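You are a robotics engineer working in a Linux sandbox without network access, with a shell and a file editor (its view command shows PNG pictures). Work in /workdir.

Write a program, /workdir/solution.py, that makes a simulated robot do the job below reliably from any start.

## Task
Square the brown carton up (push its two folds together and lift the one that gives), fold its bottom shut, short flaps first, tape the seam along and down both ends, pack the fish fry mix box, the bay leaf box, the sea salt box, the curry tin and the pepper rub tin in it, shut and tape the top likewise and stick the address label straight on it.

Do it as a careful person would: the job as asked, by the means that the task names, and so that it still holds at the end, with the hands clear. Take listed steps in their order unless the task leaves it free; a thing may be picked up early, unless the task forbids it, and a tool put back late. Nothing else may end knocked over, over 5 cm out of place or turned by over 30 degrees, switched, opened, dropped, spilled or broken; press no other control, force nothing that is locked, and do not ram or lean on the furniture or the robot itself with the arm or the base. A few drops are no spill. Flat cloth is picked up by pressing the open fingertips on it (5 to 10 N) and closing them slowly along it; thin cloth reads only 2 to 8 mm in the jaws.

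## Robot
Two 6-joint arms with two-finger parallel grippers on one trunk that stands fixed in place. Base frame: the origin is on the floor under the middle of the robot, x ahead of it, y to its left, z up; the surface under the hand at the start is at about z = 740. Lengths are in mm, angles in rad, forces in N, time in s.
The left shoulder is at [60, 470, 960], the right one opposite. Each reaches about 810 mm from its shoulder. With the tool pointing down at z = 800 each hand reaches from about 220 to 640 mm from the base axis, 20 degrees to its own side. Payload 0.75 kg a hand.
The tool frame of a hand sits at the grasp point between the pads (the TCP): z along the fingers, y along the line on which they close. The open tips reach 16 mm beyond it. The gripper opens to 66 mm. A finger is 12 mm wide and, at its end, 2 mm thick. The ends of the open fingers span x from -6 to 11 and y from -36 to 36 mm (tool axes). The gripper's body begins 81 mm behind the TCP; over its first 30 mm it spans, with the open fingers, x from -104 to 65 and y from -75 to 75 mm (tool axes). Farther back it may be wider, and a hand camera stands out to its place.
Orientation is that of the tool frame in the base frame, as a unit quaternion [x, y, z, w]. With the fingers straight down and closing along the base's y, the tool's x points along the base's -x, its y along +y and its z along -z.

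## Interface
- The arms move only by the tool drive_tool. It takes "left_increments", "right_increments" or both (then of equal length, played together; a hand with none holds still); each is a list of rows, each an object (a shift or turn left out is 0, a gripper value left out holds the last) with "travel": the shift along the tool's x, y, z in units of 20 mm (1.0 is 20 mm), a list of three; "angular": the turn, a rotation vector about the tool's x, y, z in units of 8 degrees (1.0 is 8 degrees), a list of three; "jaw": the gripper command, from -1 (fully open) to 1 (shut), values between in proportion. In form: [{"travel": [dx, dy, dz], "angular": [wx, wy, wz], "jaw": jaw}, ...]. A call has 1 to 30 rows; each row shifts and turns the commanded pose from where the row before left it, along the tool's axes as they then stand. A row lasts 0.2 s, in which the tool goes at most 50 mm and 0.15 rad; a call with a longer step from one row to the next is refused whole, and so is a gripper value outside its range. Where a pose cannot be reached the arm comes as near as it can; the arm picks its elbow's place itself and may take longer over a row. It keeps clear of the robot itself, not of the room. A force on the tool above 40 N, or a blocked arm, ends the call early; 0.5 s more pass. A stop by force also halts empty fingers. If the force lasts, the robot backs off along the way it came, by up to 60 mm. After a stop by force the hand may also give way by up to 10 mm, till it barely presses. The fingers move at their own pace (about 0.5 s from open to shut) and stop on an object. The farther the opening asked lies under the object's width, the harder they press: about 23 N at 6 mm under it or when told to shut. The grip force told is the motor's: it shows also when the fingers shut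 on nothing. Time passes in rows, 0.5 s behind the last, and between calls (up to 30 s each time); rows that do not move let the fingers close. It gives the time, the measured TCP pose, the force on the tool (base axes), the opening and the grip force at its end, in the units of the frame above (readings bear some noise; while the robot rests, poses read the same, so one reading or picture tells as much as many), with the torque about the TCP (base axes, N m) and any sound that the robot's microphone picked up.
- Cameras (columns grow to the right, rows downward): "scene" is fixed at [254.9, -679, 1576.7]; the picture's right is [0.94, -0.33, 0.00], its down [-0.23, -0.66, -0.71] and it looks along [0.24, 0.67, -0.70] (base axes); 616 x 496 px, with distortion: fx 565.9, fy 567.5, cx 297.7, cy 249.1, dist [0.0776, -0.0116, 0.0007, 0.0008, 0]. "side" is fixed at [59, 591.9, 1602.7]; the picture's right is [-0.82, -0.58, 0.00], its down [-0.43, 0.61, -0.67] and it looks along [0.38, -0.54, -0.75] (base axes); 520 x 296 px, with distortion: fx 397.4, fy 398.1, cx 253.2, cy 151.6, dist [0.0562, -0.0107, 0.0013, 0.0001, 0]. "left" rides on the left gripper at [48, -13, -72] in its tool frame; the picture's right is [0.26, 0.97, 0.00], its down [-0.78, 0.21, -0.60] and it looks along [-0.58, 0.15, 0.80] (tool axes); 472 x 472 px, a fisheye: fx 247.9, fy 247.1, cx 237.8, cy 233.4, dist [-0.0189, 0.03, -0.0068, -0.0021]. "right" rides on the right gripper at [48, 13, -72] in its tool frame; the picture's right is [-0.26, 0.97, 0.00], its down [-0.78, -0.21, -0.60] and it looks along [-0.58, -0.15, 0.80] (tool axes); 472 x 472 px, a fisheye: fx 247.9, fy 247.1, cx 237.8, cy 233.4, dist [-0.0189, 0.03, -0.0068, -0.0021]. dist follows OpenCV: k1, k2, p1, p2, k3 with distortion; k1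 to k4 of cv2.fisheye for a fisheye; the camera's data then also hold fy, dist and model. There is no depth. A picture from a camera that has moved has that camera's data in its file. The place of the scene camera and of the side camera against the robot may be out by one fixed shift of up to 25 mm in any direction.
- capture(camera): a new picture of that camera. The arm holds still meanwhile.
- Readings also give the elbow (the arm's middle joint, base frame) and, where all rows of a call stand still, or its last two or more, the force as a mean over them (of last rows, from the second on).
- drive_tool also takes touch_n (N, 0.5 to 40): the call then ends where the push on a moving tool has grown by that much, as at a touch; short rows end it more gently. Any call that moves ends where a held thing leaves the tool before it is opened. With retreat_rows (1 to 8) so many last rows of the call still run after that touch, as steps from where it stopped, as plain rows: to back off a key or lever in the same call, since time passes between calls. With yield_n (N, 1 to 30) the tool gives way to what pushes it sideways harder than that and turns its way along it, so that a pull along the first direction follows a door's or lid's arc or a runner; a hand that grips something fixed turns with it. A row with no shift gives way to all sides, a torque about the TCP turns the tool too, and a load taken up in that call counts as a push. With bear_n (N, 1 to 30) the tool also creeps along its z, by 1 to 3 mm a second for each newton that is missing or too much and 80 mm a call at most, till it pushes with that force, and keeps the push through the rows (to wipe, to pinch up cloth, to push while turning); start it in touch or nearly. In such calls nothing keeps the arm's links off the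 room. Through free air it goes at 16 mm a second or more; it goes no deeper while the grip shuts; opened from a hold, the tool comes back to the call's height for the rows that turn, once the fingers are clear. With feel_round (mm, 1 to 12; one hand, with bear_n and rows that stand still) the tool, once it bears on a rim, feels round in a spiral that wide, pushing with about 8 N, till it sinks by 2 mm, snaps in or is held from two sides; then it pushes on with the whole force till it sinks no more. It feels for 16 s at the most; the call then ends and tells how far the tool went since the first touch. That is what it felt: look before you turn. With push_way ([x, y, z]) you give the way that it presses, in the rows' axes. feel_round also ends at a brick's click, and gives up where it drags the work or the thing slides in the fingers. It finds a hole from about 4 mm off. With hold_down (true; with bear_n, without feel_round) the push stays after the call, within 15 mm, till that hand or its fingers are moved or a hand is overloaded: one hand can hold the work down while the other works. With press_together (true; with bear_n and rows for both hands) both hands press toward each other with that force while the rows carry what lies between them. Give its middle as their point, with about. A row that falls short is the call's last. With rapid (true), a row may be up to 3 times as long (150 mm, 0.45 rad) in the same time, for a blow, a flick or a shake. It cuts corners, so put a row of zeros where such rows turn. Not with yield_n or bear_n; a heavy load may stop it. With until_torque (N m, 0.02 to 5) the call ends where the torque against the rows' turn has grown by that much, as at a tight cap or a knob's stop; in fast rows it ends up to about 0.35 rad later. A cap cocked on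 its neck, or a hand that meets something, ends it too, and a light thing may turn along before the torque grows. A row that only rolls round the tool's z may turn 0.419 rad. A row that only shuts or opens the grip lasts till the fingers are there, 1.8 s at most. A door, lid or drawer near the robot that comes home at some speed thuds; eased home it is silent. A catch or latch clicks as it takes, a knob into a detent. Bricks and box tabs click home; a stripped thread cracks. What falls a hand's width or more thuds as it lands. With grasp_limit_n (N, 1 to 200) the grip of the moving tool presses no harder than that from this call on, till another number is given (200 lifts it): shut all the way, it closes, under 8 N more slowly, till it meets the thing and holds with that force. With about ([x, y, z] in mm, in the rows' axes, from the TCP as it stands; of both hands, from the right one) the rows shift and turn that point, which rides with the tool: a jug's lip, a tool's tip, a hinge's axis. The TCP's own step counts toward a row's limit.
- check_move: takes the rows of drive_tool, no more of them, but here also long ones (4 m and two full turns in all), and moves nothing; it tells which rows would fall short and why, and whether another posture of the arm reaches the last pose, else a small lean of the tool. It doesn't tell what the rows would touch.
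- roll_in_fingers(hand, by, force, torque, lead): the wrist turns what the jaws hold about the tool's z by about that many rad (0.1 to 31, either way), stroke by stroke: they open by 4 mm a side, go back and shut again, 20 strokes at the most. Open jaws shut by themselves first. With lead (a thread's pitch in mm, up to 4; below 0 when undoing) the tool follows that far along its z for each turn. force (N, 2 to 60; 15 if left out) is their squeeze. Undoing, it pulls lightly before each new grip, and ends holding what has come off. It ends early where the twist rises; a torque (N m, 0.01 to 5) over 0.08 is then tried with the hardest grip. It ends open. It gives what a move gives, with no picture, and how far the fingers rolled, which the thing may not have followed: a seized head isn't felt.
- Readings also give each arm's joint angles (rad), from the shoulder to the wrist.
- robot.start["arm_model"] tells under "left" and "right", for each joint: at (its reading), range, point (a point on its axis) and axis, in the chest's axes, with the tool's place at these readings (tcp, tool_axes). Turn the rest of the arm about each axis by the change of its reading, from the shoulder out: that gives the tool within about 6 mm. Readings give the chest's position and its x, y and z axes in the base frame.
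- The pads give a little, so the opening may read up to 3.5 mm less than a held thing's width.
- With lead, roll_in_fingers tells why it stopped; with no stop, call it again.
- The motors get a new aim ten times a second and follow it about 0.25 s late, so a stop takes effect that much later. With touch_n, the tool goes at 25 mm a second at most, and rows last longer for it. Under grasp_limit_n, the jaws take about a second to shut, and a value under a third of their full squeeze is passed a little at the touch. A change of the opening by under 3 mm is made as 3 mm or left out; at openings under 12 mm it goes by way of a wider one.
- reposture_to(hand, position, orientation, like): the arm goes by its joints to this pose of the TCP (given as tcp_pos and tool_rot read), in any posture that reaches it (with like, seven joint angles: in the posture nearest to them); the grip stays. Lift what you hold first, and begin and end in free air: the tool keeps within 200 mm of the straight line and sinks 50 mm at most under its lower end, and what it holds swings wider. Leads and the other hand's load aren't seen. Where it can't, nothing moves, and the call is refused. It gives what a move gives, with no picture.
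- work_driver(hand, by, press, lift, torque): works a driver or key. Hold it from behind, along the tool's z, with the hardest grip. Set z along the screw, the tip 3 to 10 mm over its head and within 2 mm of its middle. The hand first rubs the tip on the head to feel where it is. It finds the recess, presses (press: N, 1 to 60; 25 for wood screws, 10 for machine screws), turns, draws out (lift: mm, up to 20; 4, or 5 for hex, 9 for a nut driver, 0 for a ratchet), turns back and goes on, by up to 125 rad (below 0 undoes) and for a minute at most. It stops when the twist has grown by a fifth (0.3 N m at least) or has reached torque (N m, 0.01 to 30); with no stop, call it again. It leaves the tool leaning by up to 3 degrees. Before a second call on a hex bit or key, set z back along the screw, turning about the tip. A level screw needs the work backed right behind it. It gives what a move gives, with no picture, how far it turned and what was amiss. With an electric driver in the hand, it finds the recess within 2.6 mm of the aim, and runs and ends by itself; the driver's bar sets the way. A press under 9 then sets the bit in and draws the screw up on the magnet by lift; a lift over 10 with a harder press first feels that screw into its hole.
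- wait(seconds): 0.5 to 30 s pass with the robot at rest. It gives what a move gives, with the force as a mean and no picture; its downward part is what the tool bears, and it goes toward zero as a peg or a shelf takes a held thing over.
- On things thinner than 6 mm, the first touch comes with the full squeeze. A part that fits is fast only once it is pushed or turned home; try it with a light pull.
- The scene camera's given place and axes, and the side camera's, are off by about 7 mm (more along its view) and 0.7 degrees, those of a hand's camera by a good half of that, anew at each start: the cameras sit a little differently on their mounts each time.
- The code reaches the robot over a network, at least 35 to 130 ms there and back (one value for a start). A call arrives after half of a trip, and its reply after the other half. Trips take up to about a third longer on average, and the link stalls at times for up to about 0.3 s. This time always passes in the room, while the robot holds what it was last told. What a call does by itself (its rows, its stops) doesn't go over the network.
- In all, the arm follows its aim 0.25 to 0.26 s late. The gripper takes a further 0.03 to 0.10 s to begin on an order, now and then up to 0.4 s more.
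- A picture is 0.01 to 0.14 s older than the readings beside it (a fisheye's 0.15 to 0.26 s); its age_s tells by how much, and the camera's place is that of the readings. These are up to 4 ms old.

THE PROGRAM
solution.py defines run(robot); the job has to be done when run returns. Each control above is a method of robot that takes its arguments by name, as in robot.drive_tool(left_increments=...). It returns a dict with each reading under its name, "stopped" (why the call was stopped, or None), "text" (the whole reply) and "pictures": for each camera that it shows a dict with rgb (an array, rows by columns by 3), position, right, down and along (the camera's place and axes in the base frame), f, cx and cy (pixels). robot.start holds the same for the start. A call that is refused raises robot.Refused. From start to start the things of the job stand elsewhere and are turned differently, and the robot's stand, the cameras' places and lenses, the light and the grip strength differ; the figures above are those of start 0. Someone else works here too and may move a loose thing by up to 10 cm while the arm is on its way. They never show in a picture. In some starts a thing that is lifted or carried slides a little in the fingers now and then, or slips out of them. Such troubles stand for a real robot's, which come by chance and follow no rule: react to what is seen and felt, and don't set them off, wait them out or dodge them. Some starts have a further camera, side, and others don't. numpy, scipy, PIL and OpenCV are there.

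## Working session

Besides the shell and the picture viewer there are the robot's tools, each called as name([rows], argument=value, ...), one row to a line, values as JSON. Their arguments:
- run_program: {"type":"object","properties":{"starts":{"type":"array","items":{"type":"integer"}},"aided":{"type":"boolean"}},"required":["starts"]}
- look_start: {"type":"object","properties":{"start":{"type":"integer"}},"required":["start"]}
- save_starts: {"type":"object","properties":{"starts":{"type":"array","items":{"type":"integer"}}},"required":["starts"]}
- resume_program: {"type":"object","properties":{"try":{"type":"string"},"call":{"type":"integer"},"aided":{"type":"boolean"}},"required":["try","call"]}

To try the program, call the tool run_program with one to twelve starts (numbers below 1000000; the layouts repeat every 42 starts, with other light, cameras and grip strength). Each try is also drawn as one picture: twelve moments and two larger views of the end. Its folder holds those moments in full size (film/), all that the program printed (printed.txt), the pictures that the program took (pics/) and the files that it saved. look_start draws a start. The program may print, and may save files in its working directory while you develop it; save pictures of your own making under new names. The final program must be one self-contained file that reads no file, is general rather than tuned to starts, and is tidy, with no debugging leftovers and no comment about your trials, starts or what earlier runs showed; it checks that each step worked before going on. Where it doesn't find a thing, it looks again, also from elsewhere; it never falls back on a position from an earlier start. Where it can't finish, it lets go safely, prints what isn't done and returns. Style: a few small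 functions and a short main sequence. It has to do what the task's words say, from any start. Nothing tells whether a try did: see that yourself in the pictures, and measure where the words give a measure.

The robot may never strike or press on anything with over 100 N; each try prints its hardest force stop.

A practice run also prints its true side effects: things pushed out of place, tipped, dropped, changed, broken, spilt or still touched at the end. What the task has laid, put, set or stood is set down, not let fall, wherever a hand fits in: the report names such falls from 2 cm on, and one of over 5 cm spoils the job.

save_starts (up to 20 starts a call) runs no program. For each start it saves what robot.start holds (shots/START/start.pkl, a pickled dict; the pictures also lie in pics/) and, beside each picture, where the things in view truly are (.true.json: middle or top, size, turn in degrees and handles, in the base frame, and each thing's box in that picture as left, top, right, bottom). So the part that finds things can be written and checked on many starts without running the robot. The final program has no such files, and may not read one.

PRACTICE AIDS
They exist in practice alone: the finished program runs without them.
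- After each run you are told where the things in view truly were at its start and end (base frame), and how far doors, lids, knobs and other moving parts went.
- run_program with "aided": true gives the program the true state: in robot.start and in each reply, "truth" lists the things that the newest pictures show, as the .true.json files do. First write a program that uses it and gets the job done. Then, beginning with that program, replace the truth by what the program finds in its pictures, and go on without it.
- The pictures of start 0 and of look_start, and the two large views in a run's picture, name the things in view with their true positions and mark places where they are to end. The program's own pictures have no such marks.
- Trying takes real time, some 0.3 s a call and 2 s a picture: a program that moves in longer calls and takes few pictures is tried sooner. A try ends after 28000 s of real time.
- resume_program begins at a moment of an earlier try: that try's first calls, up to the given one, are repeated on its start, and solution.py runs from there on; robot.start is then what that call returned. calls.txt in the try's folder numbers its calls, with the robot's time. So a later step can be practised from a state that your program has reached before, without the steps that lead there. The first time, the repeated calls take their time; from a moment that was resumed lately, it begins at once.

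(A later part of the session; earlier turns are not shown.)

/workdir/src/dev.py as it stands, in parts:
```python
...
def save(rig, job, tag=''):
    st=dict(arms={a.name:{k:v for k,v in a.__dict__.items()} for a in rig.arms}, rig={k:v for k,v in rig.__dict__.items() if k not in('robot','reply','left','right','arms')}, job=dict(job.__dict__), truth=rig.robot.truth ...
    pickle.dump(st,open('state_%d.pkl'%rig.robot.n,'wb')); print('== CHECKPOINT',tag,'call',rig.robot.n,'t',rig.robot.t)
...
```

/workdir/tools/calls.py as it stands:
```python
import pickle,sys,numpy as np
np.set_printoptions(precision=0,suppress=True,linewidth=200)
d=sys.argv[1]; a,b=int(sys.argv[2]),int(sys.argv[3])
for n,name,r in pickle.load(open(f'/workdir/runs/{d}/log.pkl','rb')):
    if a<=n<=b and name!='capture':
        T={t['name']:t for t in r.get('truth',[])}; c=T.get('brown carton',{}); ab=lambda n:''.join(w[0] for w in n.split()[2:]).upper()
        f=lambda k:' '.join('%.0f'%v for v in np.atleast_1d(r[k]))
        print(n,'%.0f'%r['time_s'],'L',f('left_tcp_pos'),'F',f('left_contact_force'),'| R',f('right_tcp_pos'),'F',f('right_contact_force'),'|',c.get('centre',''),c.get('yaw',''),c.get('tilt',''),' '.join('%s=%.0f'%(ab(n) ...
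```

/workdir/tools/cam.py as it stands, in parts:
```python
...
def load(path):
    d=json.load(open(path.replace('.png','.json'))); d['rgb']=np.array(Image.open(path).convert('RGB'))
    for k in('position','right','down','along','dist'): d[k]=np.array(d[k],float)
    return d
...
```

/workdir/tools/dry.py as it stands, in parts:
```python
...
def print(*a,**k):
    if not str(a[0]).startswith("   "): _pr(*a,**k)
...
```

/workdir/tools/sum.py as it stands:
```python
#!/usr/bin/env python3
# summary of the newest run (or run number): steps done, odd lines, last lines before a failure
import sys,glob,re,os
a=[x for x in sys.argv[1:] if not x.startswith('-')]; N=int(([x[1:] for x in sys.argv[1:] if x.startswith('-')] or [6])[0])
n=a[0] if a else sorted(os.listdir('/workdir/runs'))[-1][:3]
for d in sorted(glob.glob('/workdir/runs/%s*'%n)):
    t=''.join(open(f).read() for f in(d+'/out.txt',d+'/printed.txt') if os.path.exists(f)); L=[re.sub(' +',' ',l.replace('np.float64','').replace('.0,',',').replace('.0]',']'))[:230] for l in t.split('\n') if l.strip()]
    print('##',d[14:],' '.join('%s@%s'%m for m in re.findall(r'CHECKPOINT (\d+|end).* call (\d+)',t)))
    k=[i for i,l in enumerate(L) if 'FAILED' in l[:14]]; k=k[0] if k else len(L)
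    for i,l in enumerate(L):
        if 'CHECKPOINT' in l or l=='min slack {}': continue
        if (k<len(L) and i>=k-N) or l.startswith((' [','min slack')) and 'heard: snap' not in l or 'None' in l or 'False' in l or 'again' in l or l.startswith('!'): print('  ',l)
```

run_program(starts=[110,113,103,119], aided=true)

```text
start 110: the program ran to its end; ended at 633 s after 367 calls; force stops 0; side effects: parcel fry mix is still touched; picture: runs/095_start110/film.png
truly, at the start (base frame, mm): fish fry mix box middle [435.0, 438.0, 772.0], turned -7.0 degrees; brown carton inside top [439.0, 23.0, 828.0], turned -118.0 degrees; bay leaf box middle [369.0, 347.0, 767.0], turned -7.0 degrees; sea salt box middle [455.0, 237.0, 769.0], turned -7.0 degrees; curry tin middle [472.0, 330.0, 772.0], turned -10.0 degrees; pepper rub tin middle [351.0, 254.0, 772.0], turned -10.0 degrees; address label middle [690.0, -450.0, 815.0], turned -96.0 degrees; brown carton back bottom flap middle [315.0, -103.0, 752.0], turned to 0.0 degrees (shut 90.0, open 0.0); brown carton right bottom flap middle [302.0, -136.0, 745.0], turned to -0.0 degrees (shut 90.0, open 0.0); seasoning board middle [419.0, 344.0, 746.0], turned -10.0 degrees; brown carton back wall middle [398.0, -147.0, 752.0], turned to 178.0 degrees (shut 90.0, open 0.0); brown carton right wall middle [381.0, -178.0, 745.0], turned to 2.0 degrees (shut 90.0, open 0.0); brown carton left bottom flap middle [416.0, 76.0, 749.0], turned to 0.0 degrees (shut 90.0, open 0.0); brown carton front bottom flap middle [396.0, 47.0, 742.0], turned to 0.0 degrees (shut 90.0, open 0.0); brown carton back top flap middle [480.0, -192.0, 752.0], turned to 0.0 degrees (shut 90.0, open 0.0); brown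 carton left wall middle [495.0, 33.0, 749.0], turned to 2.0 degrees (shut 90.0, open 0.0)
truly, at the end (base frame, mm): brown carton middle [452.0, -20.0, 792.0], turned -78.0 degrees; fish fry mix box middle [438.0, 438.0, 772.0], turned -5.0 degrees; brown carton inside top [367.0, -39.0, 748.0], turned -78.0 degrees; bay leaf box middle [390.0, 46.0, 762.0], turned -72.0 degrees; sea salt box middle [455.0, 237.0, 769.0], turned -7.0 degrees; curry tin middle [428.0, -100.0, 767.0], turned -140.0 degrees; pepper rub tin middle [413.0, -33.0, 763.0], turned 61.0 degrees; address label middle [690.0, -450.0, 815.0], turned -96.0 degrees; seasoning board middle [419.0, 344.0, 746.0], turned -10.0 degrees; brown carton right top flap middle [393.0, -157.0, 882.0], turned to -0.0 degrees (shut 90.0, open 0.0); brown carton back top flap middle [282.0, -57.0, 886.0], turned to 0.3 degrees (shut 90.0, open 0.0); brown carton right wall middle [393.0, -157.0, 792.0], turned to 90.1 degrees (shut 90.0, open 0.0); brown carton front top flap middle [451.0, -20.0, 886.0], turned to 0.1 degrees (shut 90.0, open 0.0); brown carton back wall middle [282.0, -57.0, 792.0], turned to 89.9 degrees (shut 90.0, open 0.0); brown carton right bottom flap middle [384.0, -115.0, 745.0], turned to 89.7 degrees (shut 90.0, open 0.0); brown carton left top flap middle [341.0, 80.0, 882.0], turned to 0.4 degrees (shut 90.0, open 0.0)
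truly, parts that move: brown carton back bottom flap turns from 90 (shut) to 0 (open) degrees: 0 at the start, -1.4 to 90.3 on the way, 90 at the end; brown carton right bottom flap turns from 90 (shut) to 0 (open) degrees: -0 at the start, -0 to 90 on the way, 89.7 at the end; brown carton back wall turns from 90 (shut) to 0 (open) degrees: 178 at the start, 45 to 178 on the way, 89.9 at the end; brown carton right wall turns from 90 (shut) to 0 (open) degrees: 2 at the start, 2 to 135 on the way, 90.1 at the end; brown carton left bottom flap turns from 90 (shut) to 0 (open) degrees: 0 at the start, 0 to 90 on the way, 89.7 at the end; brown carton front bottom flap turns from 90 (shut) to 0 (open) degrees: 0 at the start, -1.2 to 90.3 on the way, 90 at the end; brown carton back top flap turns from 90 (shut) to 0 (open) degrees: 0 at the start, -0.3 to 0.3 on the way, 0.3 at the end; brown carton left wall turns from 90 (shut) to 0 (open) degrees: 2 at the start, 2 to 135 on the way, 90.1 at the end

start 113: the program ran to its end; ended at 295 s after 163 calls; force stops 0; side effects: parcel back bottom is still touched; parcel front bottom is still touched; parcel gun is still touched; picture: runs/095_start113/film.png
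truly, at the start (base frame, mm): brown carton middle [409.0, -17.0, 742.0], turned -92.0 degrees; fish fry mix box middle [386.0, 238.0, 772.0], turned 113.0 degrees; brown carton inside top [364.0, -16.0, 828.0], turned -92.0 degrees; bay leaf box middle [497.0, 226.0, 767.0], turned 113.0 degrees; sea salt box middle [551.0, 356.0, 769.0], turned 113.0 degrees; curry tin middle [461.0, 325.0, 772.0], turned 110.0 degrees; pepper rub tin middle [587.0, 257.0, 772.0], turned 110.0 degrees; address label middle [653.0, -472.0, 815.0], turned -76.0 degrees; brown carton back bottom flap middle [310.0, -184.0, 752.0], turned to 0.0 degrees (shut 90.0, open 0.0); brown carton back wall middle [404.0, -187.0, 752.0], turned to 178.0 degrees (shut 90.0, open 0.0); brown carton front bottom flap middle [315.0, -14.0, 742.0], turned to 0.0 degrees (shut 90.0, open 0.0); brown carton right bottom flap middle [313.0, -219.0, 745.0], turned to -0.0 degrees (shut 90.0, open 0.0); brown carton left bottom flap middle [320.0, 21.0, 749.0], turned to 0.0 degrees (shut 90.0, open 0.0); brown carton right wall middle [403.0, -222.0, 745.0], turned to 2.0 degrees (shut 90.0, open 0.0); brown carton left wall middle [410.0, 18.0, 749.0], turned to 2.0 degrees (shut 90.0, open 0.0); seasoning board middle [475.0, 271.0, 746.0], turned 110.0 degrees
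truly, at the end (base frame, mm): brown carton middle [349.0, -179.0, 876.0], turned -40.0 degrees; fish fry mix box middle [386.0, 238.0, 772.0], turned 113.0 degrees; brown carton inside top [405.0, -113.0, 921.0], turned -40.0 degrees; bay leaf box middle [497.0, 226.0, 767.0], turned 113.0 degrees; sea salt box middle [551.0, 356.0, 769.0], turned 113.0 degrees; curry tin middle [461.0, 325.0, 772.0], turned 110.0 degrees; pepper rub tin middle [587.0, 257.0, 772.0], turned 110.0 degrees; address label middle [653.0, -472.0, 815.0], turned -76.0 degrees; brown carton left bottom flap middle [344.0, -62.0, 923.0], turned to 90.0 degrees (shut 90.0, open 0.0); red tape gun middle [523.0, -220.0, 1082.0], turned -85.0 degrees; brown carton left wall middle [311.0, -34.0, 876.0], turned to 89.9 degrees (shut 90.0, open 0.0); brown carton front bottom flap middle [377.0, -146.0, 927.0], turned to 90.3 degrees (shut 90.0, open 0.0); brown carton back bottom flap middle [433.0, -79.0, 927.0], turned to 90.3 degrees (shut 90.0, open 0.0); brown carton back wall middle [461.0, -46.0, 876.0], turned to 90.1 degrees (shut 90.0, open 0.0); brown carton right bottom flap middle [465.0, -163.0, 923.0], turned to 90.0 degrees (shut 90.0, open 0.0); brown carton left top flap middle [311.0, -34.0, 786.0], turned to -0.1 degrees (shut 90.0, open 0.0)
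truly, parts that move: brown carton back bottom flap turns from 90 (shut) to 0 (open) degrees: 0 at the start, -2.1 to 90.3 on the way, 90.3 at the end; brown carton back wall turns from 90 (shut) to 0 (open) degrees: 178 at the start, 45 to 178 on the way, 90.1 at the end; brown carton front bottom flap turns from 90 (shut) to 0 (open) degrees: 0 at the start, 0 to 90.3 on the way, 90.3 at the end; brown carton right bottom flap turns from 90 (shut) to 0 (open) degrees: -0 at the start, -0 to 90.2 on the way, 90 at the end; brown carton left bottom flap turns from 90 (shut) to 0 (open) degrees: 0 at the start, 0 to 90 on the way, 90 at the end; brown carton right wall turns from 90 (shut) to 0 (open) degrees: 2 at the start, 2 to 135 on the way, 89.8 at the end; brown carton left wall turns from 90 (shut) to 0 (open) degrees: 2 at the start, 2 to 135 on the way, 89.9 at the end; brown carton back top flap turns from 90 (shut) to 0 (open) degrees: 0 at the start, 0 to 0 on the way, 0 at the end

start 103: the program ran to its end; ended at 137 s after 84 calls; force stops 0; side effects: parcel gun was pushed out of place; picture: runs/095_start103/film.png
truly, at the start (base frame, mm): brown carton middle [343.0, 149.0, 742.0], turned -67.0 degrees; fish fry mix box middle [622.0, 418.0, 772.0], turned -88.0 degrees; brown carton inside top [302.0, 131.0, 828.0], turned -67.0 degrees; bay leaf box middle [523.0, 469.0, 767.0], turned -88.0 degrees; sea salt box middle [426.0, 368.0, 769.0], turned -88.0 degrees; curry tin middle [521.0, 364.0, 772.0], turned -91.0 degrees; pepper rub tin middle [428.0, 473.0, 772.0], turned -91.0 degrees; address label middle [651.0, -309.0, 815.0], turned -94.0 degrees; brown carton back bottom flap middle [324.0, -44.0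, 752.0], turned to 0.0 degrees (shut 90.0, open 0.0); brown carton right bottom flap middle [342.0, -75.0, 745.0], turned to -0.0 degrees (shut 90.0, open 0.0); brown carton front bottom flap middle [257.0, 112.0, 742.0], turned to 0.0 degrees (shut 90.0, open 0.0); brown carton back wall middle [411.0, -7.0, 752.0], turned to 178.0 degrees (shut 90.0, open 0.0); brown carton left bottom flap middle [247.0, 146.0, 749.0], turned to 0.0 degrees (shut 90.0, open 0.0); brown carton left wall middle [330.0, 181.0, 749.0], turned to 2.0 degrees (shut 90.0, open 0.0); brown carton back top flap middle [497.0, 30.0, 752.0], turned to 0.0 degrees (shut 90.0, open 0.0); brown carton front top flap middle [430.0, 186.0, 742.0], turned to 0.0 degrees (shut 90.0, open 0.0)
truly, at the end (base frame, mm): brown carton middle [331.0, -115.0, 876.0], turned -118.0 degrees; fish fry mix box middle [622.0, 418.0, 772.0], turned -88.0 degrees; brown carton inside top [407.0, -156.0, 921.0], turned -118.0 degrees; bay leaf box middle [523.0, 469.0, 767.0], turned -88.0 degrees; sea salt box middle [426.0, 368.0, 769.0], turned -88.0 degrees; curry tin middle [521.0, 364.0, 772.0], turned -91.0 degrees; pepper rub tin middle [428.0, 473.0, 772.0], turned -91.0 degrees; address label middle [651.0, -309.0, 815.0], turned -94.0 degrees; brown carton right bottom flap middle [343.0, -273.0, 966.0], turned to -0.0 degrees (shut 90.0, open 0.0); brown carton back bottom flap middle [472.0, -216.0, 970.0], turned to 0.1 degrees (shut 90.0, open 0.0); brown carton front bottom flap middle [330.0, -115.0, 970.0], turned to -0.5 degrees (shut 90.0, open 0.0); brown carton left bottom flap middle [460.0, -58.0, 966.0], turned to -0.6 degrees (shut 90.0, open 0.0); brown carton right wall middle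 [344.0, -273.0, 876.0], turned to 82.5 degrees (shut 90.0, open 0.0); brown carton back wall middle [472.0, -216.0, 876.0], turned to 97.5 degrees (shut 90.0, open 0.0); brown carton left wall middle [459.0, -58.0, 876.0], turned to 82.5 degrees (shut 90.0, open 0.0); brown carton right top flap middle [343.0, -273.0, 787.0], turned to -0.8 degrees (shut 90.0, open 0.0)
truly, parts that move: brown carton back bottom flap turns from 90 (shut) to 0 (open) degrees: 0 at the start, 0 to 0.1 on the way, 0.1 at the end; brown carton right bottom flap turns from 90 (shut) to 0 (open) degrees: -0 at the start, -0 to -0 on the way, -0 at the end; brown carton front bottom flap turns from 90 (shut) to 0 (open) degrees: 0 at the start, -0.5 to 0 on the way, -0.5 at the end; brown carton back wall turns from 90 (shut) to 0 (open) degrees: 178 at the start, 45 to 178 on the way, 97.5 at the end; brown carton left bottom flap turns from 90 (shut) to 0 (open) degrees: 0 at the start, -4.2 to 0 on the way, -0.6 at the end; brown carton left wall turns from 90 (shut) to 0 (open) degrees: 2 at the start, 2 to 135 on the way, 82.5 at the end; brown carton back top flap turns from 90 (shut) to 0 (open) degrees: 0 at the start, -0.1 to 0 on the way, -0.1 at the end; brown carton front top flap turns from 90 (shut) to 0 (open) degrees: 0 at the start, 0 to 1.5 on the way, 1.5 at the end

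start 119: the program ran to its end; ended at 1019 s after 574 calls; force stops 0; side effects: none; picture: runs/095_start119/film.png
truly, at the start (base frame, mm): brown carton middle [462.0, -91.0, 742.0], turned -98.0 degrees; fish fry mix box middle [448.0, 285.0, 772.0], turned 79.0 degrees; brown carton inside top [418.0, -85.0, 828.0], turned -98.0 degrees; bay leaf box middle [533.0, 212.0, 767.0], turned 79.0 degrees; sea salt box middle [650.0, 290.0, 769.0], turned 79.0 degrees; curry tin middle [558.0, 314.0, 772.0], turned 76.0 degrees; pepper rub tin middle [625.0, 188.0, 772.0], turned 76.0 degrees; address label middle [756.0, -441.0, 815.0], turned -92.0 degrees; brown carton left bottom flap middle [377.0, -44.0, 749.0], turned to 0.0 degrees (shut 90.0, open 0.0); brown carton front bottom flap middle [369.0, -78.0, 742.0], turned to 0.0 degrees (shut 90.0, open 0.0); brown carton back bottom flap middle [345.0, -246.0, 752.0], turned to 0.0 degrees (shut 90.0, open 0.0); brown carton left wall middle [467.0, -56.0, 749.0], turned to 2.0 degrees (shut 90.0, open 0.0); brown carton right bottom flap middle [344.0, -282.0, 745.0], turned to -0.0 degrees (shut 90.0, open 0.0); brown carton back wall middle [438.0, -259.0, 752.0], turned to 178.0 degrees (shut 90.0, open 0.0); brown carton right wall middle [433.0, -294.0, 745.0], turned to 2.0 degrees (shut 90.0, open 0.0); brown carton left top flap middle [556.0, -69.0, 749.0], turned to 0.0 degrees (shut 90.0, open 0.0)
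truly, at the end (base frame, mm): brown carton middle [463.0, -13.0, 792.0], turned -40.0 degrees; fish fry mix box middle [421.0, -131.0, 767.0], turned 139.0 degrees; brown carton inside top [407.0, -80.0, 748.0], turned -40.0 degrees; bay leaf box middle [386.0, 3.0, 762.0], turned -40.0 degrees; sea salt box middle [338.0, -62.0, 765.0], turned 142.0 degrees; curry tin middle [446.0, -49.0, 763.0], turned 60.0 degrees; pepper rub tin middle [486.0, -94.0, 767.0], turned 40.0 degrees; address label middle [377.0, -105.0, 845.0], turned 50.0 degrees; red tape gun middle [504.0, -462.0, 769.0], turned 5.0 degrees; brown carton left top flap middle [347.0, -30.0, 839.0], turned to 89.9 degrees (shut 90.0, open 0.0); brown carton left wall middle [313.0, -2.0, 792.0], turned to 89.9 degrees (shut 90.0, open 0.0); brown carton front top flap middle [435.0, -47.0, 843.0], turned to 90.2 degrees (shut 90.0, open 0.0); brown carton back top flap middle [379.0, -114.0, 843.0], turned to 90.1 degrees (shut 90.0, open 0.0); brown carton left bottom flap middle [347.0, -30.0, 745.0], turned to 89.7 degrees (shut 90.0, open 0.0); brown carton right top flap middle [468.0, -131.0, 839.0], turned to 89.9 degrees (shut 90.0, open 0.0); brown carton back wall middle [352.0, -147.0, 792.0], turned to 90.1 degrees (shut 90.0, open 0.0)
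truly, parts that move: brown carton left bottom flap turns from 90 (shut) to 0 (open) degrees: 0 at the start, -1.9 to 90 on the way, 89.7 at the end; brown carton front bottom flap turns from 90 (shut) to 0 (open) degrees: 0 at the start, -0.1 to 90.3 on the way, 90 at the end; brown carton back bottom flap turns from 90 (shut) to 0 (open) degrees: 0 at the start, -1.9 to 90.3 on the way, 90 at the end; brown carton left wall turns from 90 (shut) to 0 (open) degrees: 2 at the start, 2 to 135 on the way, 89.9 at the end; brown carton right bottom flap turns from 90 (shut) to 0 (open) degrees: -0 at the start, -0 to 90.6 on the way, 89.7 at the end; brown carton back wall turns from 90 (shut) to 0 (open) degrees: 178 at the start, 45 to 178 on the way, 90.1 at the end; brown carton right wall turns from 90 (shut) to 0 (open) degrees: 2 at the start, 2 to 135 on the way, 89.9 at the end; brown carton left top flap turns from 90 (shut) to 0 (open) degrees: 0 at the start, 0 to 90 on the way, 89.9 at the end
```

```bash
cd /workdir; python3 tools/sum.py -8
```

```text
## 095_start103 0@47 1@57 end@84
   offset [-6. -2.9 0. ] yaw 0.2 first guess off [8.6 4.1]
   47 tape gun (355 -254 0)->(423 -268 13) q[0.8, 0.42, 0.83] err [2 1 0]
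   50 tape gun (423 -268 13)->(424 -268 13) q[1.03, 0.96, 1.03] err [3 1 0]
    table [(-0.3), (-0.6)]
   84 box (407 -100 95)->(400 -170 62) q[0.23, 0.41, 0.57] err [ 4 -1 1] C [325, -117.9, 876] -118.0 90 LW=82
   84 FAILED C [325, -117.9, 876] -118.0 90 LW=82
    line 1574, in experiment
    line 1563, in steps
    line 837, in square_up
    line 890, in prefold
    line 277, in swing
    line 184, in as_read
   <run_path>.Failed: the left arm cannot reach [ 481. -14. 1022.]
## 095_start110 0@47 1@60 2@94 3@117 4@184 5@207 end@367
    packed [('bay ', [72, -39, -30], 5, 0), ('curr', [-78, -44, -25], -63, 0), ('pepp', [-10, -44, -29], -42, 0)]
   307 fish fry mix box (433 439 -6)->(433 440 -7) q[0.54, 0.54, 0.52] err [-2 -3 -1]
   the fish fry mix box is not in the hand; looking for the fish fry mix box again
   326 fish fry mix box (433 441 -6)->(433 441 -7) q[0.58, 0.54, 0.57] err [-2 -2 0]
   the fish fry mix box is not in the hand; looking for the fish fry mix box again
   343 fish fry mix box (434 441 -7)->(434 440 -7) q[0.55, 0.56, 0.54] err [-2 -3 0]
   the fish fry mix box is not in the hand; looking for the fish fry mix box again
   361 fish fry mix box (435 441 -6)->(435 441 -6) q[0.51, 0.52, 0.55] err [-2 -2 0]
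   367 FAILED C [452.1, -15.8, 792] -78.0 90 RBF=90
    line 1574, in experiment
    line 1563, in steps
    line 1308, in pack
    line 1252, in fetch
    line 1238, in pick
   <run_path>.Failed: the fish fry mix box is not in the hand
   min slack {'fold_flapsR': (0.11, 98), 'lower_inL': (0.14, 236)}
## 095_start113 0@47 1@58 2@92 3@115 end@163
   92 box (418 -97 92)->(418 -91 92) q[0.6, 0.57, 0.61] err [1 3 0] C [330, -97.1, 876] -87.0 90 BBF=-1 LBF=38 LW=89 RBF=39
   106 box (418 -91 92)->(422 -90 96) q[0.75, 0.74, 0.75] err [ 0 0 -1] C [336, -100.1, 876] -83.0 90 BBF=46 FBF=50 LBF=87 LW=90 RBF=87
   115 box (400 -125 143)->(406 -120 138) q[0.71, 0.74, 0.7] err [ 2 1 -2] C [349, -187.1, 876] -40.0 90 BBF=46 FBF=49 LBF=87 LW=90 RBF=87
   122 box (406 -120 138)->(410 -112 137) q[0.76, 0.8, 0.79] err [ 1 2 -3] C [353, -181.1, 876] -40.0 90 BBF=90 FBF=90 FTF=-3 LBF=90 LW=90 RBF=90
   125 tape gun (428 -465 -35)->(426 -453 -34) q[1.06, 1.04, 1.11]
   132 held tape gun moved [ 3 7 -1] [ 2 -2 2] [0.57]
   163 FAILED C [354, -181.1, 876] -40.0 90 BBF=90 FBF=90 LBF=90 LW=90 RBF=90
    line 1574, in experiment
    line 1563, in steps
    line 1406, in tape_shut
    line 1134, in tape_seam
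    line 1113, in along_roof
    line 1100, in stick
   <run_path>.Failed: the tape does not stick
   min slack {'fold_flapsR': (0.08, 96)}
## 095_start119 0@46 1@59 2@97 3@120 4@193 5@216 6@418 7@451 8@521 9@561 10@574 end@574
   the sea salt box is not in the hand; looking for the sea salt box again
   the sea salt box is not in the hand; looking for the sea salt box again
   min slack {'feel_tableL': (0.11, 69), 'fold_flapsR': (0.08, 101), 'tape_seamR': (0.13, 500), 'pressR': (-0.02, 494), 'along_roofR': (0.06, 488), 'lay_gunR': (0.07, 518)}
```

```bash
cd /workdir; ls runs/095_start119/film | tr '\n' ' '; ls runs/095_start119/pics | tail -8 | tr '\n' ' '; sed -n '/CHECKPOINT 5/,$p' runs/095_start119/out.txt | sed 's/np.float64//g; s/  */ /g' | grep -v '^ low' | cut -c1-170
```

```text
00_0s.png 01_45s.png 02_78s.png 03_115s.png 04_167s.png 05_237s.png 06_330s.png 07_467s.png 08_648s.png 09_765s.png 10_897s.png 11_1019s.png 587_right.json 587_right.png 614_left.json 614_left.png 615_right.json 615_right.png 619_right.json 619_right.png == CHECKPOINT 5 turning the carton over call 216 t 414.2
225 pepper rub tin (625 180 0)->(625 177 -5) q[1.03, 1.02, 1.02] err [ 5 -4 0]
235 box (367 -35 103)->(367 -33 104) q[0.71, 0.66, 0.71] err [ 2 6 -1] C [448.5, -17.8, 792.0] -76.0 90 LW=90 RTF=-1
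 packed []
237 held pepper rub tin moved [-2 -2 5] [1 3 0] [0.86]
 set [ 2. 4.1 -1. ] [ 2.2 -5.1 -3.9]
252 box (367 -35 103)->(362 -38 104) q[0.56, 0.58, 0.55] err [-2 1 -1] C [448.5, -17.8, 792.0] -76.0 90 LW=90 RBF=90 RTF=-1
 packed [('pepp', [-70, -43, -25], 80, 0)]
255 curry tin (559 307 0)->(560 305 -2) q[0.73, 0.78, 0.72] err [ 7 -2 0]
268 box (362 -38 104)->(367 -33 103) q[0.71, 0.73, 0.72] err [ 2 6 -1] C [448.5, -17.8, 792.0] -76.0 90 LW=90 RTF=-1
 packed [('pepp', [-73, -38, -25], 81, 0)]
270 held curry tin moved [ 0 0 -2] [ 0 0 -1] [0.75]
 set [-4.1 -2.1 -5.7] [-3.1 4. 4.8]
285 box (362 -38 104)->(367 -34 103) q[0.58, 0.57, 0.57] err [ 2 5 -1] C [448.5, -17.8, 792.0] -76.0 90 LW=90 RBF=90 RTF=-1
 packed [('curr', [-12, -45, -29], -79, 0), ('pepp', [-72, -38, -25], 81, 0)]
288 bay leaf box (534 206 -101)->(533 205 -101) q[1.38, 1.34, 1.29] err [5 0 0]
301 box (367 -34 103)->(368 -33 103) q[0.69, 0.73, 0.73] err [ 3 6 -1] C [448.5, -17.8, 792.0] -76.0 90 LW=90 RTF=-1
 packed [('curr', [-13, -44, -29], -79, 0), ('pepp', [-73, -37, -25], 81, 0)]
303 held bay leaf box moved [-1 0 -3] [2 4 1] [1.15]
 set [-2.2 0.7 -4. ] [ 1.5 -4.4 -2.8]
317 box (367 -34 103)->(367 -34 103) q[0.58, 0.59, 0.61] err [ 3 6 -2] C [448.5, -17.8, 792.0] -76.0 90 LBF=90 LW=90 RTF=-1
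 packed [('bay ', [67, -45, -30], 1, 0), ('curr', [-12, -45, -29], -79, 0), ('pepp', [-72, -38, -25], 81, 0)]
320 fish fry mix box (450 279 78)->(448 278 79) q[0.81, 0.82, 0.78] err [ 5 -1 0]
331 box (367 -34 103)->(368 -33 103) q[0.74, 0.75, 0.74] err [ 3 6 -1] C [448.5, -17.8, 792.0] -76.0 90 LW=90 RTF=-1
 packed [('bay ', [66, -45, -30], 1, 0), ('curr', [-13, -44, -29], -79, 0), ('pepp', [-73, -37, -25], 81, 0)]
333 held fish fry mix box moved [-3 0 -2] [0 0 0] [0.99]
 set [-1.7 -7.1 -3.3] [-4. 5.7 0.6]
350 box (367 -34 103)->(367 -34 103) q[0.58, 0.58, 0.59] err [ 3 5 -2] C [448.5, -17.8, 792.0] -76.0 90 LBF=90 LW=90 RTF=-1
 packed [('bay ', [67, -45, -30], 1, 0), ('fish', [-48, 33, -26], 0, 0), ('curr', [-12, -45, -30], -79, 0), ('pepp', [-72, -38, -26], 81, 0)]
353 sea salt box (649 281 -100)->(652 281 -102) q[0.63, 0.68, 0.71] err [ 7 -2 -1]
the sea salt box is not in the hand; looking for the sea salt box again
370 sea salt box (651 280 77)->(654 280 77) q[0.74, 0.78, 0.74] err [ 6 -2 -1]
the sea salt box is not in the hand; looking for the sea salt box again
389 sea salt box (543 267 -46)->(543 266 -47) q[0.91, 0.82, 0.9] err [ 6 -2 -1]
402 box (367 -34 103)->(368 -33 103) q[0.76, 0.75, 0.75] err [ 3 6 -1] C [448.5, -17.8, 792.0] -76.0 90 LW=90 RTF=-1
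 packed [('bay ', [66, -45, -30], 1, 0), ('fish', [-48, 34, -26], 0, 0), ('curr', [-13, -45, -30], -79, 0), ('pepp', [-73, -37, -26], 81, 0)]
404 held sea salt box moved [ 0 0 -2] [0 1 0] [1.2]
 set [-1.8 -5.6 -4.3] [-2.8 3.5 1. ]
418 box (367 -34 103)->(367 -34 103) q[0.59, 0.59, 0.57] err [ 3 6 -2] C [448.5, -17.8, 792.0] -76.0 90 LBF=90 LW=90 RTF=-1
 packed [('bay ', [67, -45, -30], 1, 0), ('fish', [-48, 33, -26], 0, 0), ('sea ', [59, 35, -28], 3, 0), ('curr', [-13, -46, -30], -79, 0), ('pepp', [-72, -38, -26], 81, 0
== CHECKPOINT 6 packing call 418 t 712.1
422 box (367 -34 103)->(367 -34 103) q[0.59, 0.59, 0.57] err [ 3 6 -2] C [448.5, -17.8, 792.0] -76.0 90 LBF=90 LW=90 RTF=-1
 packed [('bay ', [67, -45, -30], 1, 0), ('fish', [-48, 33, -26], 0, 0), ('sea ', [59, 36, -28], 3, 0), ('curr', [-12, -45, -30], -79, 0), ('pepp', [-72, -38, -26], 81, 0
429 box (367 -34 103)->(370 -32 103) q[0.53, 0.57, 0.53] err [ 3 5 -1] C [451.5, -15.8, 792.0] -76.0 90 LBF=90 LTF=36 LW=90 RTF=38
 packed [('bay ', [66, -45, -30], 1, 0), ('fish', [-47, 33, -26], 0, 0), ('sea ', [60, 35, -28], 3, 0), ('curr', [-12, -46, -30], -79, 0), ('pepp', [-72, -37, -26], 82, 0
442 box (370 -32 103)->(370 -34 103) q[0.63, 0.61, 0.64] err [ 2 3 -1] C [452.5, -15.8, 792.0] -76.0 90 BTF=50 FTF=46 LBF=90 LTF=87 LW=90 RTF=87
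 packed [('bay ', [67, -47, -30], 1, 0), ('fish', [-47, 32, -26], 0, 0), ('sea ', [61, 34, -28], 3, 0), ('curr', [-12, -46, -30], -79, 0), ('pepp', [-72, -38, -26], 82, 0
451 box (400 -100 143)->(405 -93 139) q[0.69, 0.67, 0.69] err [ 3 2 -2] C [455.5, -26.8, 792.0] -39.0 90 BTF=49 FTF=46 LBF=90 LTF=87 LW=90 RTF=87
== CHECKPOINT 7 folding the top shut call 451 t 793.5
458 box (405 -93 139)->(407 -89 140) q[0.89, 0.84, 0.91] err [ 4 3 -1] C [457.5, -24.8, 792.0] -39.0 90 BBF=90 BTF=90 FBF=90 FTF=90 LBF=90 LTF=90 LW=90
461 tape gun (470 -534 -47)->(471 -535 -45) q[1.15, 1.14, 1.17]
471 held tape gun moved [-2 -2 25] [ 0 -10 -1] [0.58]
 [513] heard: snap
== CHECKPOINT 8 taping the top call 521 t 919.3
525 box (407 -89 140)->(406 -84 138) q[0.72, 0.74, 0.74] err [ 3 2 -2] C [458.5, -19.8, 792.0] -40.0 90 BTF=90 FTF=90 LBF=90 LTF=90 LW=90 RTF=90
528 address label (717 -493 -88)->(777 -474 -93) q[0.66, 0.62, 0.69] err [ 26 -26 -1]
531 address label (777 -474 -93)->(749 -453 -93) q[0.8, 0.74, 0.79] err [-3 -5 -1]
534 address label (749 -453 -93)->(748 -452 -93) q[0.77, 0.77, 0.7] err [-4 -4 -1]
561 address label (377 -116 48)->(373 -111 49) q[1.36, 1.36, 1.33] err [ 0 0 -1]
== CHECKPOINT 9 sticking the label on call 561 t 993.9
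564 tape gun (470 -534 -47)->(468 -532 -47) q[1.11, 1.16, 1.13] err [-5 -5 -1]
== CHECKPOINT 10 putting the tape gun back call 574 t 1019.4
== CHECKPOINT end call 574 t 1019.4
min slack {'feel_tableL': (0.11, 69), 'fold_flapsR': (0.08, 101), 'tape_seamR': (0.13, 500), 'pressR': (-0.02, 494), 'along_roofR': (0.06, 488), 'lay_gunR': (0.07, 518)}
```

```bash
cd /workdir; python3 - <<'EOF'
from PIL import Image
import glob
d='runs/095_start119/'
a=Image.open(d+'film/11_1019s.png').convert('RGB'); print(a.size)
fs=sorted(glob.glob(d+'pics/*_left.png'))[-1], sorted(glob.glob(d+'pics/*_right.png'))[-2]
o=Image.new('RGB',(a.width+944,max(a.height,472))); o.paste(a,(0,0))
for i,f in enumerate(fs): o.paste(Image.open(f).convert('RGB'),(a.width+472*i,0))
o.save('v/a.png')
EOF
```

```text
(640, 400)
```

View /workdir/v/a.png

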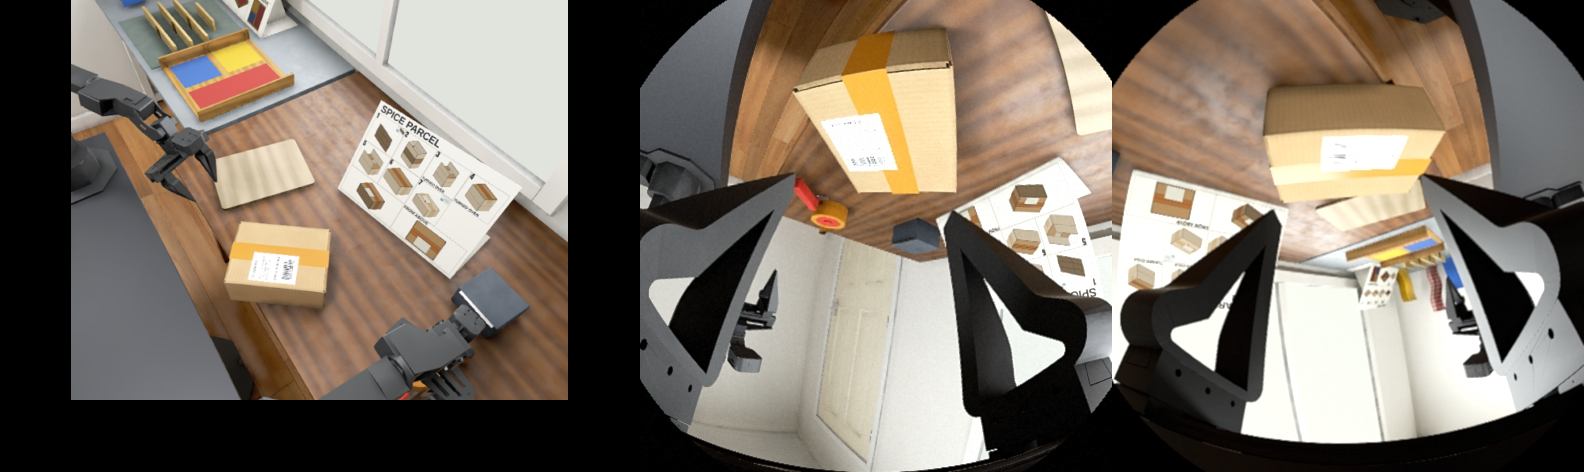

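```bash
cd /workdir; cat > tools/item.py <<'EOF'
import pickle,sys,numpy as np
d=sys.argv[1]; a,b=int(sys.argv[2]),int(sys.argv[3]); key=sys.argv[4]; h=sys.argv[5] if len(sys.argv)>5 else 'left'
from scipy.spatial.transform import Rotation as R
for n,name,r in pickle.load(open(f'/workdir/runs/{d}/log.pkl','rb')):
    if a<=n<=b and name=='drive_tool':
        c=[t for t in r.get('truth',[]) if key in t['name']]; c=c[0] if c else {}
        f=lambda k:' '.join('%.0f'%v for v in np.atleast_1d(r[h+k])); M=R.from_quat(r[h+'_tool_rot']).as_matrix()
        print(n,f('_tcp_pos'),'F',f('_contact_force'),'o %.1f'%r[h+'_opening'],'g',f('_grip_force'),'ytilt %.0f'%np.degrees(np.arcsin(M[2,1])),'|',c.get('centre',''),c.get('yaw',''),c.get('tilt',''),r.get('heard') or '',(r.get('stopped') or '')[:50])
EOF
python3 tools/item.py 095_start110 305 316 fish; echo; python3 tools/item.py 095_start119 351 398 salt; echo; python3 tools/calls.py 095_start103 70 84
```

```text
305 388 477 866 F -4 -2 2 o 65.6 g 0 ytilt -24 | [435.0, 438.0, 772.0] -6.0 0  
308 404 460 818 F -5 -1 3 o 65.6 g 0 ytilt -24 | [435.0, 438.0, 772.0] -6.0 0  
309 414 464 816 F -6 -0 3 o 65.6 g 0 ytilt -22 | [435.0, 438.0, 772.0] -6.0 0  
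310 418 449 787 F -4 1 3 o 65.6 g 0 ytilt -23 | [435.0, 437.0, 772.0] -6.0 0  
311 420 448 784 F -5 -1 4 o 65.6 g 0 ytilt -22 | [435.0, 436.0, 772.0] -6.0 0  
312 425 449 785 F -7 0 2 o 66.0 g 0 ytilt -22 | [435.0, 437.0, 772.0] -6.0 0  
313 426 449 786 F 0 -0 2 o 65.6 g 0 ytilt -22 | [435.0, 437.0, 772.0] -6.0 0  
314 426 449 786 F 4 -1 1 o 66.0 g 1 ytilt -22 | [435.0, 437.0, 772.0] -6.0 0  
315 426 450 787 F 0 -0 6 o 62.2 g 32 ytilt -22 | [436.0, 438.0, 773.0] -6.0 1  
316 426 451 786 F 3 0 2 o 66.0 g 0 ytilt -22 | [436.0, 438.0, 772.0] -6.0 0  

351 620 309 867 F -12 4 1 o 66.0 g 0 ytilt -14 | [650.0, 290.0, 769.0] 79.0 0  
354 637 306 814 F -12 3 0 o 66.0 g 0 ytilt -13 | [650.0, 290.0, 769.0] 79.0 0  
355 643 306 816 F -12 3 2 o 66.0 g 0 ytilt -14 | [650.0, 290.0, 769.0] 79.0 0  
356 645 304 780 F -14 3 2 o 66.0 g 0 ytilt -13 | [650.0, 290.0, 769.0] 79.0 0  
357 652 305 782 F -12 4 2 o 66.0 g 0 ytilt -14 | [650.0, 290.0, 769.0] 79.0 0  
358 653 307 782 F -14 4 2 o 66.0 g 0 ytilt -14 | [650.0, 290.0, 769.0] 79.0 0  
359 654 307 783 F -10 2 4 o 48.2 g 33 ytilt -14 | [652.0, 289.0, 770.0] 78.0 1  
360 654 307 783 F 0 -1 1 o 66.0 g 0 ytilt -14 | [652.0, 289.0, 769.0] 78.0 0  
361 639 312 828 F 14 -3 -3 o 66.0 g 0 ytilt -14 | [652.0, 289.0, 769.0] 78.0 0  
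362 393 342 1059 F 7 -3 3 o 66.0 g 0 ytilt 4 | [652.0, 289.0, 769.0] 78.0 0  
365 508 311 1071 F -8 4 -3 o 66.0 g 0 ytilt 4 | [652.0, 289.0, 769.0] 78.0 0  
368 624 310 867 F -13 4 1 o 66.0 g 0 ytilt -13 | [652.0, 289.0, 769.0] 78.0 0  
371 640 305 812 F -12 3 2 o 66.0 g 0 ytilt -13 | [600.0, 294.0, 769.0] 80.0 0  
372 645 306 816 F -15 4 1 o 66.0 g 0 ytilt -14 | [600.0, 294.0, 769.0] 80.0 0  
373 664 303 810 F -1 2 16 o 64.8 g 0 ytilt -18 | [610.0, 292.0, 778.0] 80.0 26  
374 667 302 809 F -4 2 24 o 63.6 g 0 ytilt -18 | [613.0, 292.0, 779.0] 80.0 33  
375 651 308 775 F 17 -4 21 o 64.2 g 0 ytilt -13 | [546.0, 275.0, 769.0] 133.0 0  
376 651 308 775 F -3 2 18 o 64.2 g 0 ytilt -13 | [546.0, 275.0, 769.0] 133.0 0  
377 651 308 775 F -5 2 18 o 64.8 g 0 ytilt -13 | [546.0, 275.0, 769.0] 133.0 0  
378 644 308 767 F 1 0 16 o 0.0 g 26 ytilt -11 | [562.0, 272.0, 769.0] 132.0 0  
379 651 306 775 F -0 -0 15 o 64.6 g 0 ytilt -13 | [550.0, 273.0, 769.0] 133.0 0  
380 623 315 791 F 15 -4 -5 o 66.0 g 0 ytilt -8 | [541.0, 275.0, 769.0] 134.0 0  
381 391 342 1060 F 8 -3 2 o 66.0 g 0 ytilt 4 | [541.0, 275.0, 769.0] 134.0 0  
384 505 308 1072 F -10 3 -4 o 66.0 g 0 ytilt 4 | [541.0, 275.0, 769.0] 134.0 0  
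387 554 265 879 F -11 5 -0 o 66.0 g 0 ytilt 3 | [541.0, 275.0, 769.0] 134.0 0  
390 557 259 829 F 1 -1 4 o 66.0 g 0 ytilt 3 | [541.0, 275.0, 769.0] 134.0 0  
391 557 261 822 F 1 -0 1 o 66.0 g 0 ytilt 4 | [541.0, 275.0, 769.0] 134.0 0  
392 556 257 794 F 2 -2 2 o 66.0 g 0 ytilt 3 | [541.0, 275.0, 769.0] 134.0 0  
393 554 260 786 F -6 4 4 o 66.0 g 0 ytilt 3 | [541.0, 275.0, 769.0] 134.0 0  
394 556 260 785 F -6 3 2 o 66.0 g 0 ytilt 3 | [541.0, 275.0, 769.0] 134.0 0  
395 556 261 785 F -11 5 2 o 66.0 g 0 ytilt 3 | [541.0, 275.0, 769.0] 134.0 0  
396 557 259 785 F -3 2 1 o 66.0 g 0 ytilt 4 | [541.0, 275.0, 769.0] 134.0 0  
397 557 259 786 F -6 4 0 o 44.2 g 33 ytilt 3 | [541.0, 274.0, 770.0] 134.0 0  
398 549 259 891 F 0 -2 -6 o 44.2 g 33 ytilt 2 | [532.0, 274.0, 876.0] 134.0 2  

70 106 L 306 242 767 F 0 0 -6 | R 445 -96 780 F 5 4 -4 | [343.0, 149.0, 742.0] -67.0 0 LW=2 
71 107 L 305 240 769 F -3 1 -4 | R 445 -98 780 F 5 3 -5 | [343.0, 149.0, 742.0] -67.0 0 LW=2 
72 110 L 310 237 770 F -7 16 4 | R 442 -92 780 F -2 -21 4 | [345.0, 150.0, 742.0] -67.0 0 LW=2 
73 111 L 310 236 770 F 2 10 -2 | R 439 -96 788 F 6 -16 -4 | [345.0, 146.0, 742.0] -68.0 0 LW=5 
74 112 L 304 243 780 F 2 6 -6 | R 440 -92 821 F 12 -2 -3 | [344.0, 147.0, 746.0] -67.0 2 LW=17 
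75 115 L 370 154 795 F -7 13 2 | R 425 -201 825 F 9 -1 -3 | [387.0, 54.0, 752.0] -81.0 5 LW=22 
76 121 L 443 98 916 F -7 6 10 | R 445 -299 916 F -7 -4 3 | [375.0, -28.0, 869.0] -114.0 73 LBF=-4 LW=56 
77 124 L 332 63 912 F 3 8 12 | R 535 -251 900 F -10 -7 2 | [352.0, -72.0, 865.0] -88.0 73 LBF=-2 LTF=-3 LW=73 
78 126 L 353 2 877 F -8 10 3 | R 486 -187 883 F 13 -1 -4 | [343.0, -148.0, 866.0] -101.0 68 FTF=2 LTF=-1 LW=135 
79 129 L 297 67 876 F 6 -6 -5 | R 542 -252 893 F -12 0 2 | [366.0, -131.0, 876.0] -101.0 90 LTF=-1 LW=88 
80 130 L 288 87 953 F 3 -6 -4 | R 547 -276 952 F 1 0 -5 | [366.0, -131.0, 876.0] -101.0 90 LW=88 
81 135 L 343 78 1128 F -5 7 -6 | R 340 -277 1139 F 6 1 6 | [331.0, -115.0, 876.0] -118.0 90 LTF=-1 LW=82 
82 136 L 343 78 1129 F -6 8 -6 | R 340 -277 1139 F 6 1 4 | [331.0, -115.0, 876.0] -118.0 90 LTF=-1 LW=82 
```

```bash
cd /workdir; cat > tools/standup.py <<'EOF'
import pickle,sys,glob,numpy as np
for d in sorted(sum((glob.glob('/workdir/runs/%s*'%a) for a in sys.argv[1:]),[])):
    try: L=pickle.load(open(d+'/log.pkl','rb'))
    except Exception: continue
    o=[];on=0
    for n,name,r in L:
        T={t['name']:t for t in r.get('truth',[])}; c=T.get('brown carton'); w=T.get('brown carton left wall',{}).get('now',0)
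        if name!='drive_tool' or not c: continue
        if w>12: on+=1
        if on and len(o)<8: o.append('%d/%d/%d'%(c['tilt'],c['yaw'],w)); last=c
    if o: print(d[14:],' '.join(o),last['centre'])
EOF
python3 tools/standup.py 08[1-9] 09
cat > tools/moved.py <<'EOF'
import pickle,sys,glob,numpy as np
for d in sorted(sum((glob.glob('/workdir/runs/%s*'%a) for a in sys.argv[1:]),[])):
    try: L=pickle.load(open(d+'/log.pkl','rb'))
    except Exception: continue
    last={}
    for n,name,r in L:
        if 'left_tcp_pos' not in r: continue
        for t in r.get('truth',[]):
            k=t['name']
            if k.startswith('brown carton ') or 'centre' not in t: continue
            c=np.array(t['centre']); h=[round(np.linalg.norm(np.array(r[a+'_tcp_pos'])-c)) for a in('left','right')]
            if k in last:
                c0,h0,n0,t0=last[k]
                if np.linalg.norm(c-c0)>14 and abs(c[2]-c0[2])<1.5 and c[2]<880 and abs(t.get('tilt',0)-t0.get('tilt',0))<2 and abs(t['yaw']-t0['yaw'])<25 and min(h0)>60 and (k!='brown carton' or c[2]<745 and min(h0)>170 or min(h0+h)>200) and np.linalg.norm(c[:2]-(390,-60))>140*(k.endswith(('box','tin'))) and (k!='red tape gun' or min(h0)>75): print(d[14:],n0,n,k,(c-c0).round(),t['yaw']-t0['yaw'],h0,h)
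            last[k]=c,h,n,t
EOF
python3 tools/moved.py 0
```

```text
081_start54 4/-66/12 5/-80/22 77/-115/60 75/-86/78 82/-98/135 90/-86/90 90/-86/90 90/-86/90 [280.0, -100.0, 876.0]
081_start71 1/-92/18 3/-90/21 88/-114/60 79/-86/78 86/-101/135 90/-87/92 90/-87/92 90/-87/92 [324.0, -104.0, 876.0]
081_start77 0/-98/16 3/-92/21 85/-113/58 76/-84/75 79/-112/123 90/-86/90 90/-86/90 90/-86/90 [332.0, -100.0, 876.0]
082_start71 90/-79/90 90/-79/90 90/-80/90 90/-75/90 90/-75/90 90/-75/90 90/-75/90 [445.0, -14.0, 792.0]
083_start71 90/-75/90 90/-75/90 90/-75/90 90/-75/90 90/-75/90 90/-75/90 90/-75/90 90/-75/90 [445.0, -14.0, 792.0]
085_start71 90/-75/90 90/-75/90 90/-75/90 90/-75/90 90/-75/90 90/-75/90 [445.0, -14.0, 792.0]
086_start71 90/-75/90 90/-75/90 90/-75/90 90/-75/90 90/-75/90 90/-75/90 90/-75/90 90/-74/90 [438.0, -14.0, 792.0]
087_start71 90/-75/90 90/-75/90 90/-75/90 90/-75/90 90/-75/90 90/-75/90 90/-75/90 90/-75/90 [445.0, -14.0, 792.0]
088_start103 2/-67/17 4/-81/22 87/-114/58 87/-81/74 90/-98/134 90/-86/90 90/-86/90 90/-86/90 [325.0, -106.0, 876.0]
088_start110 2/-118/18 3/-102/21 70/-114/60 90/-82/77 90/-96/135 90/-86/92 90/-86/92 90/-86/92 [325.0, -112.0, 876.0]
088_start113 1/-91/17 2/-90/20 83/-114/60 80/-85/77 90/-97/135 90/-86/92 90/-86/92 90/-86/92 [323.0, -107.0, 876.0]
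089_start103 90/-86/87 90/-86/87 90/-86/87 90/-86/87 90/-86/87 90/-86/87 90/-86/87 90/-86/87 [332.0, -114.0, 876.0]
090_start103 90/-86/87 90/-86/87 90/-86/87 90/-86/87 90/-86/87 90/-86/87 90/-86/87 90/-86/87 [331.0, -113.0, 876.0]
091_start103 90/-86/87 90/-86/87 90/-86/87 90/-86/87 90/-86/87 90/-86/87 90/-86/87 90/-86/87 [332.0, -113.0, 876.0]
092_start103 90/-86/87 90/-86/87 90/-86/87 90/-86/87 90/-86/87 90/-86/87 90/-86/87 90/-86/87 [331.0, -113.0, 876.0]
093_start110 90/-42/90 90/-42/90 90/-42/90 90/-42/90 90/-42/90 90/-42/90 90/-42/90 90/-42/90 [350.0, -167.0, 876.0]
094_start110 90/-42/90 90/-42/90 90/-42/90 90/-42/90 90/-42/90 90/-41/90 90/-41/90 90/-41/90 [354.0, -168.0, 876.0]
095_start103 2/-67/17 5/-81/22 73/-114/56 73/-88/73 68/-101/135 90/-101/87 90/-101/87 90/-118/82 [331.0, -115.0, 876.0]
095_start110 2/-118/17 3/-102/21 65/-114/60 88/-83/77 90/-97/135 90/-87/92 90/-87/92 90/-87/92 [324.0, -112.0, 876.0]
095_start113 1/-92/17 2/-90/21 87/-114/61 80/-85/78 82/-98/135 90/-88/92 90/-88/92 90/-88/92 [325.0, -101.0, 876.0]
095_start119 0/-98/16 3/-92/21 83/-114/59 79/-85/76 90/-98/135 90/-86/92 90/-86/92 90/-86/92 [331.0, -101.0, 876.0]
077_start27 67 68 brown carton [-12.   8.   0.] -2.0 [202, 323] [266, 306]
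077_start35 35 95 brown carton [-57.  66.   0.] 11.0 [419, 417] [274, 372]
084_start70 80 82 red tape gun [-42. -18.   0.] -13.0 [765, 213] [796, 181]
086_start71 300 302 brown carton [-18. -89.   0.] 11.0 [268, 351] [244, 303]
095_start103 80 81 brown carton [-35.  16.   0.] -17.0 [244, 243] [318, 309]
095_start119 369 371 sea salt box [-52.   5.   0.] 2.0 [104, 667] [60, 645]
095_start119 377 378 sea salt box [16. -3.  0.] -1.0 [110, 607] [90, 611]
095_start119 377 378 seasoning board [15. -3.  0.] -1.0 [124, 605] [104, 609]
```

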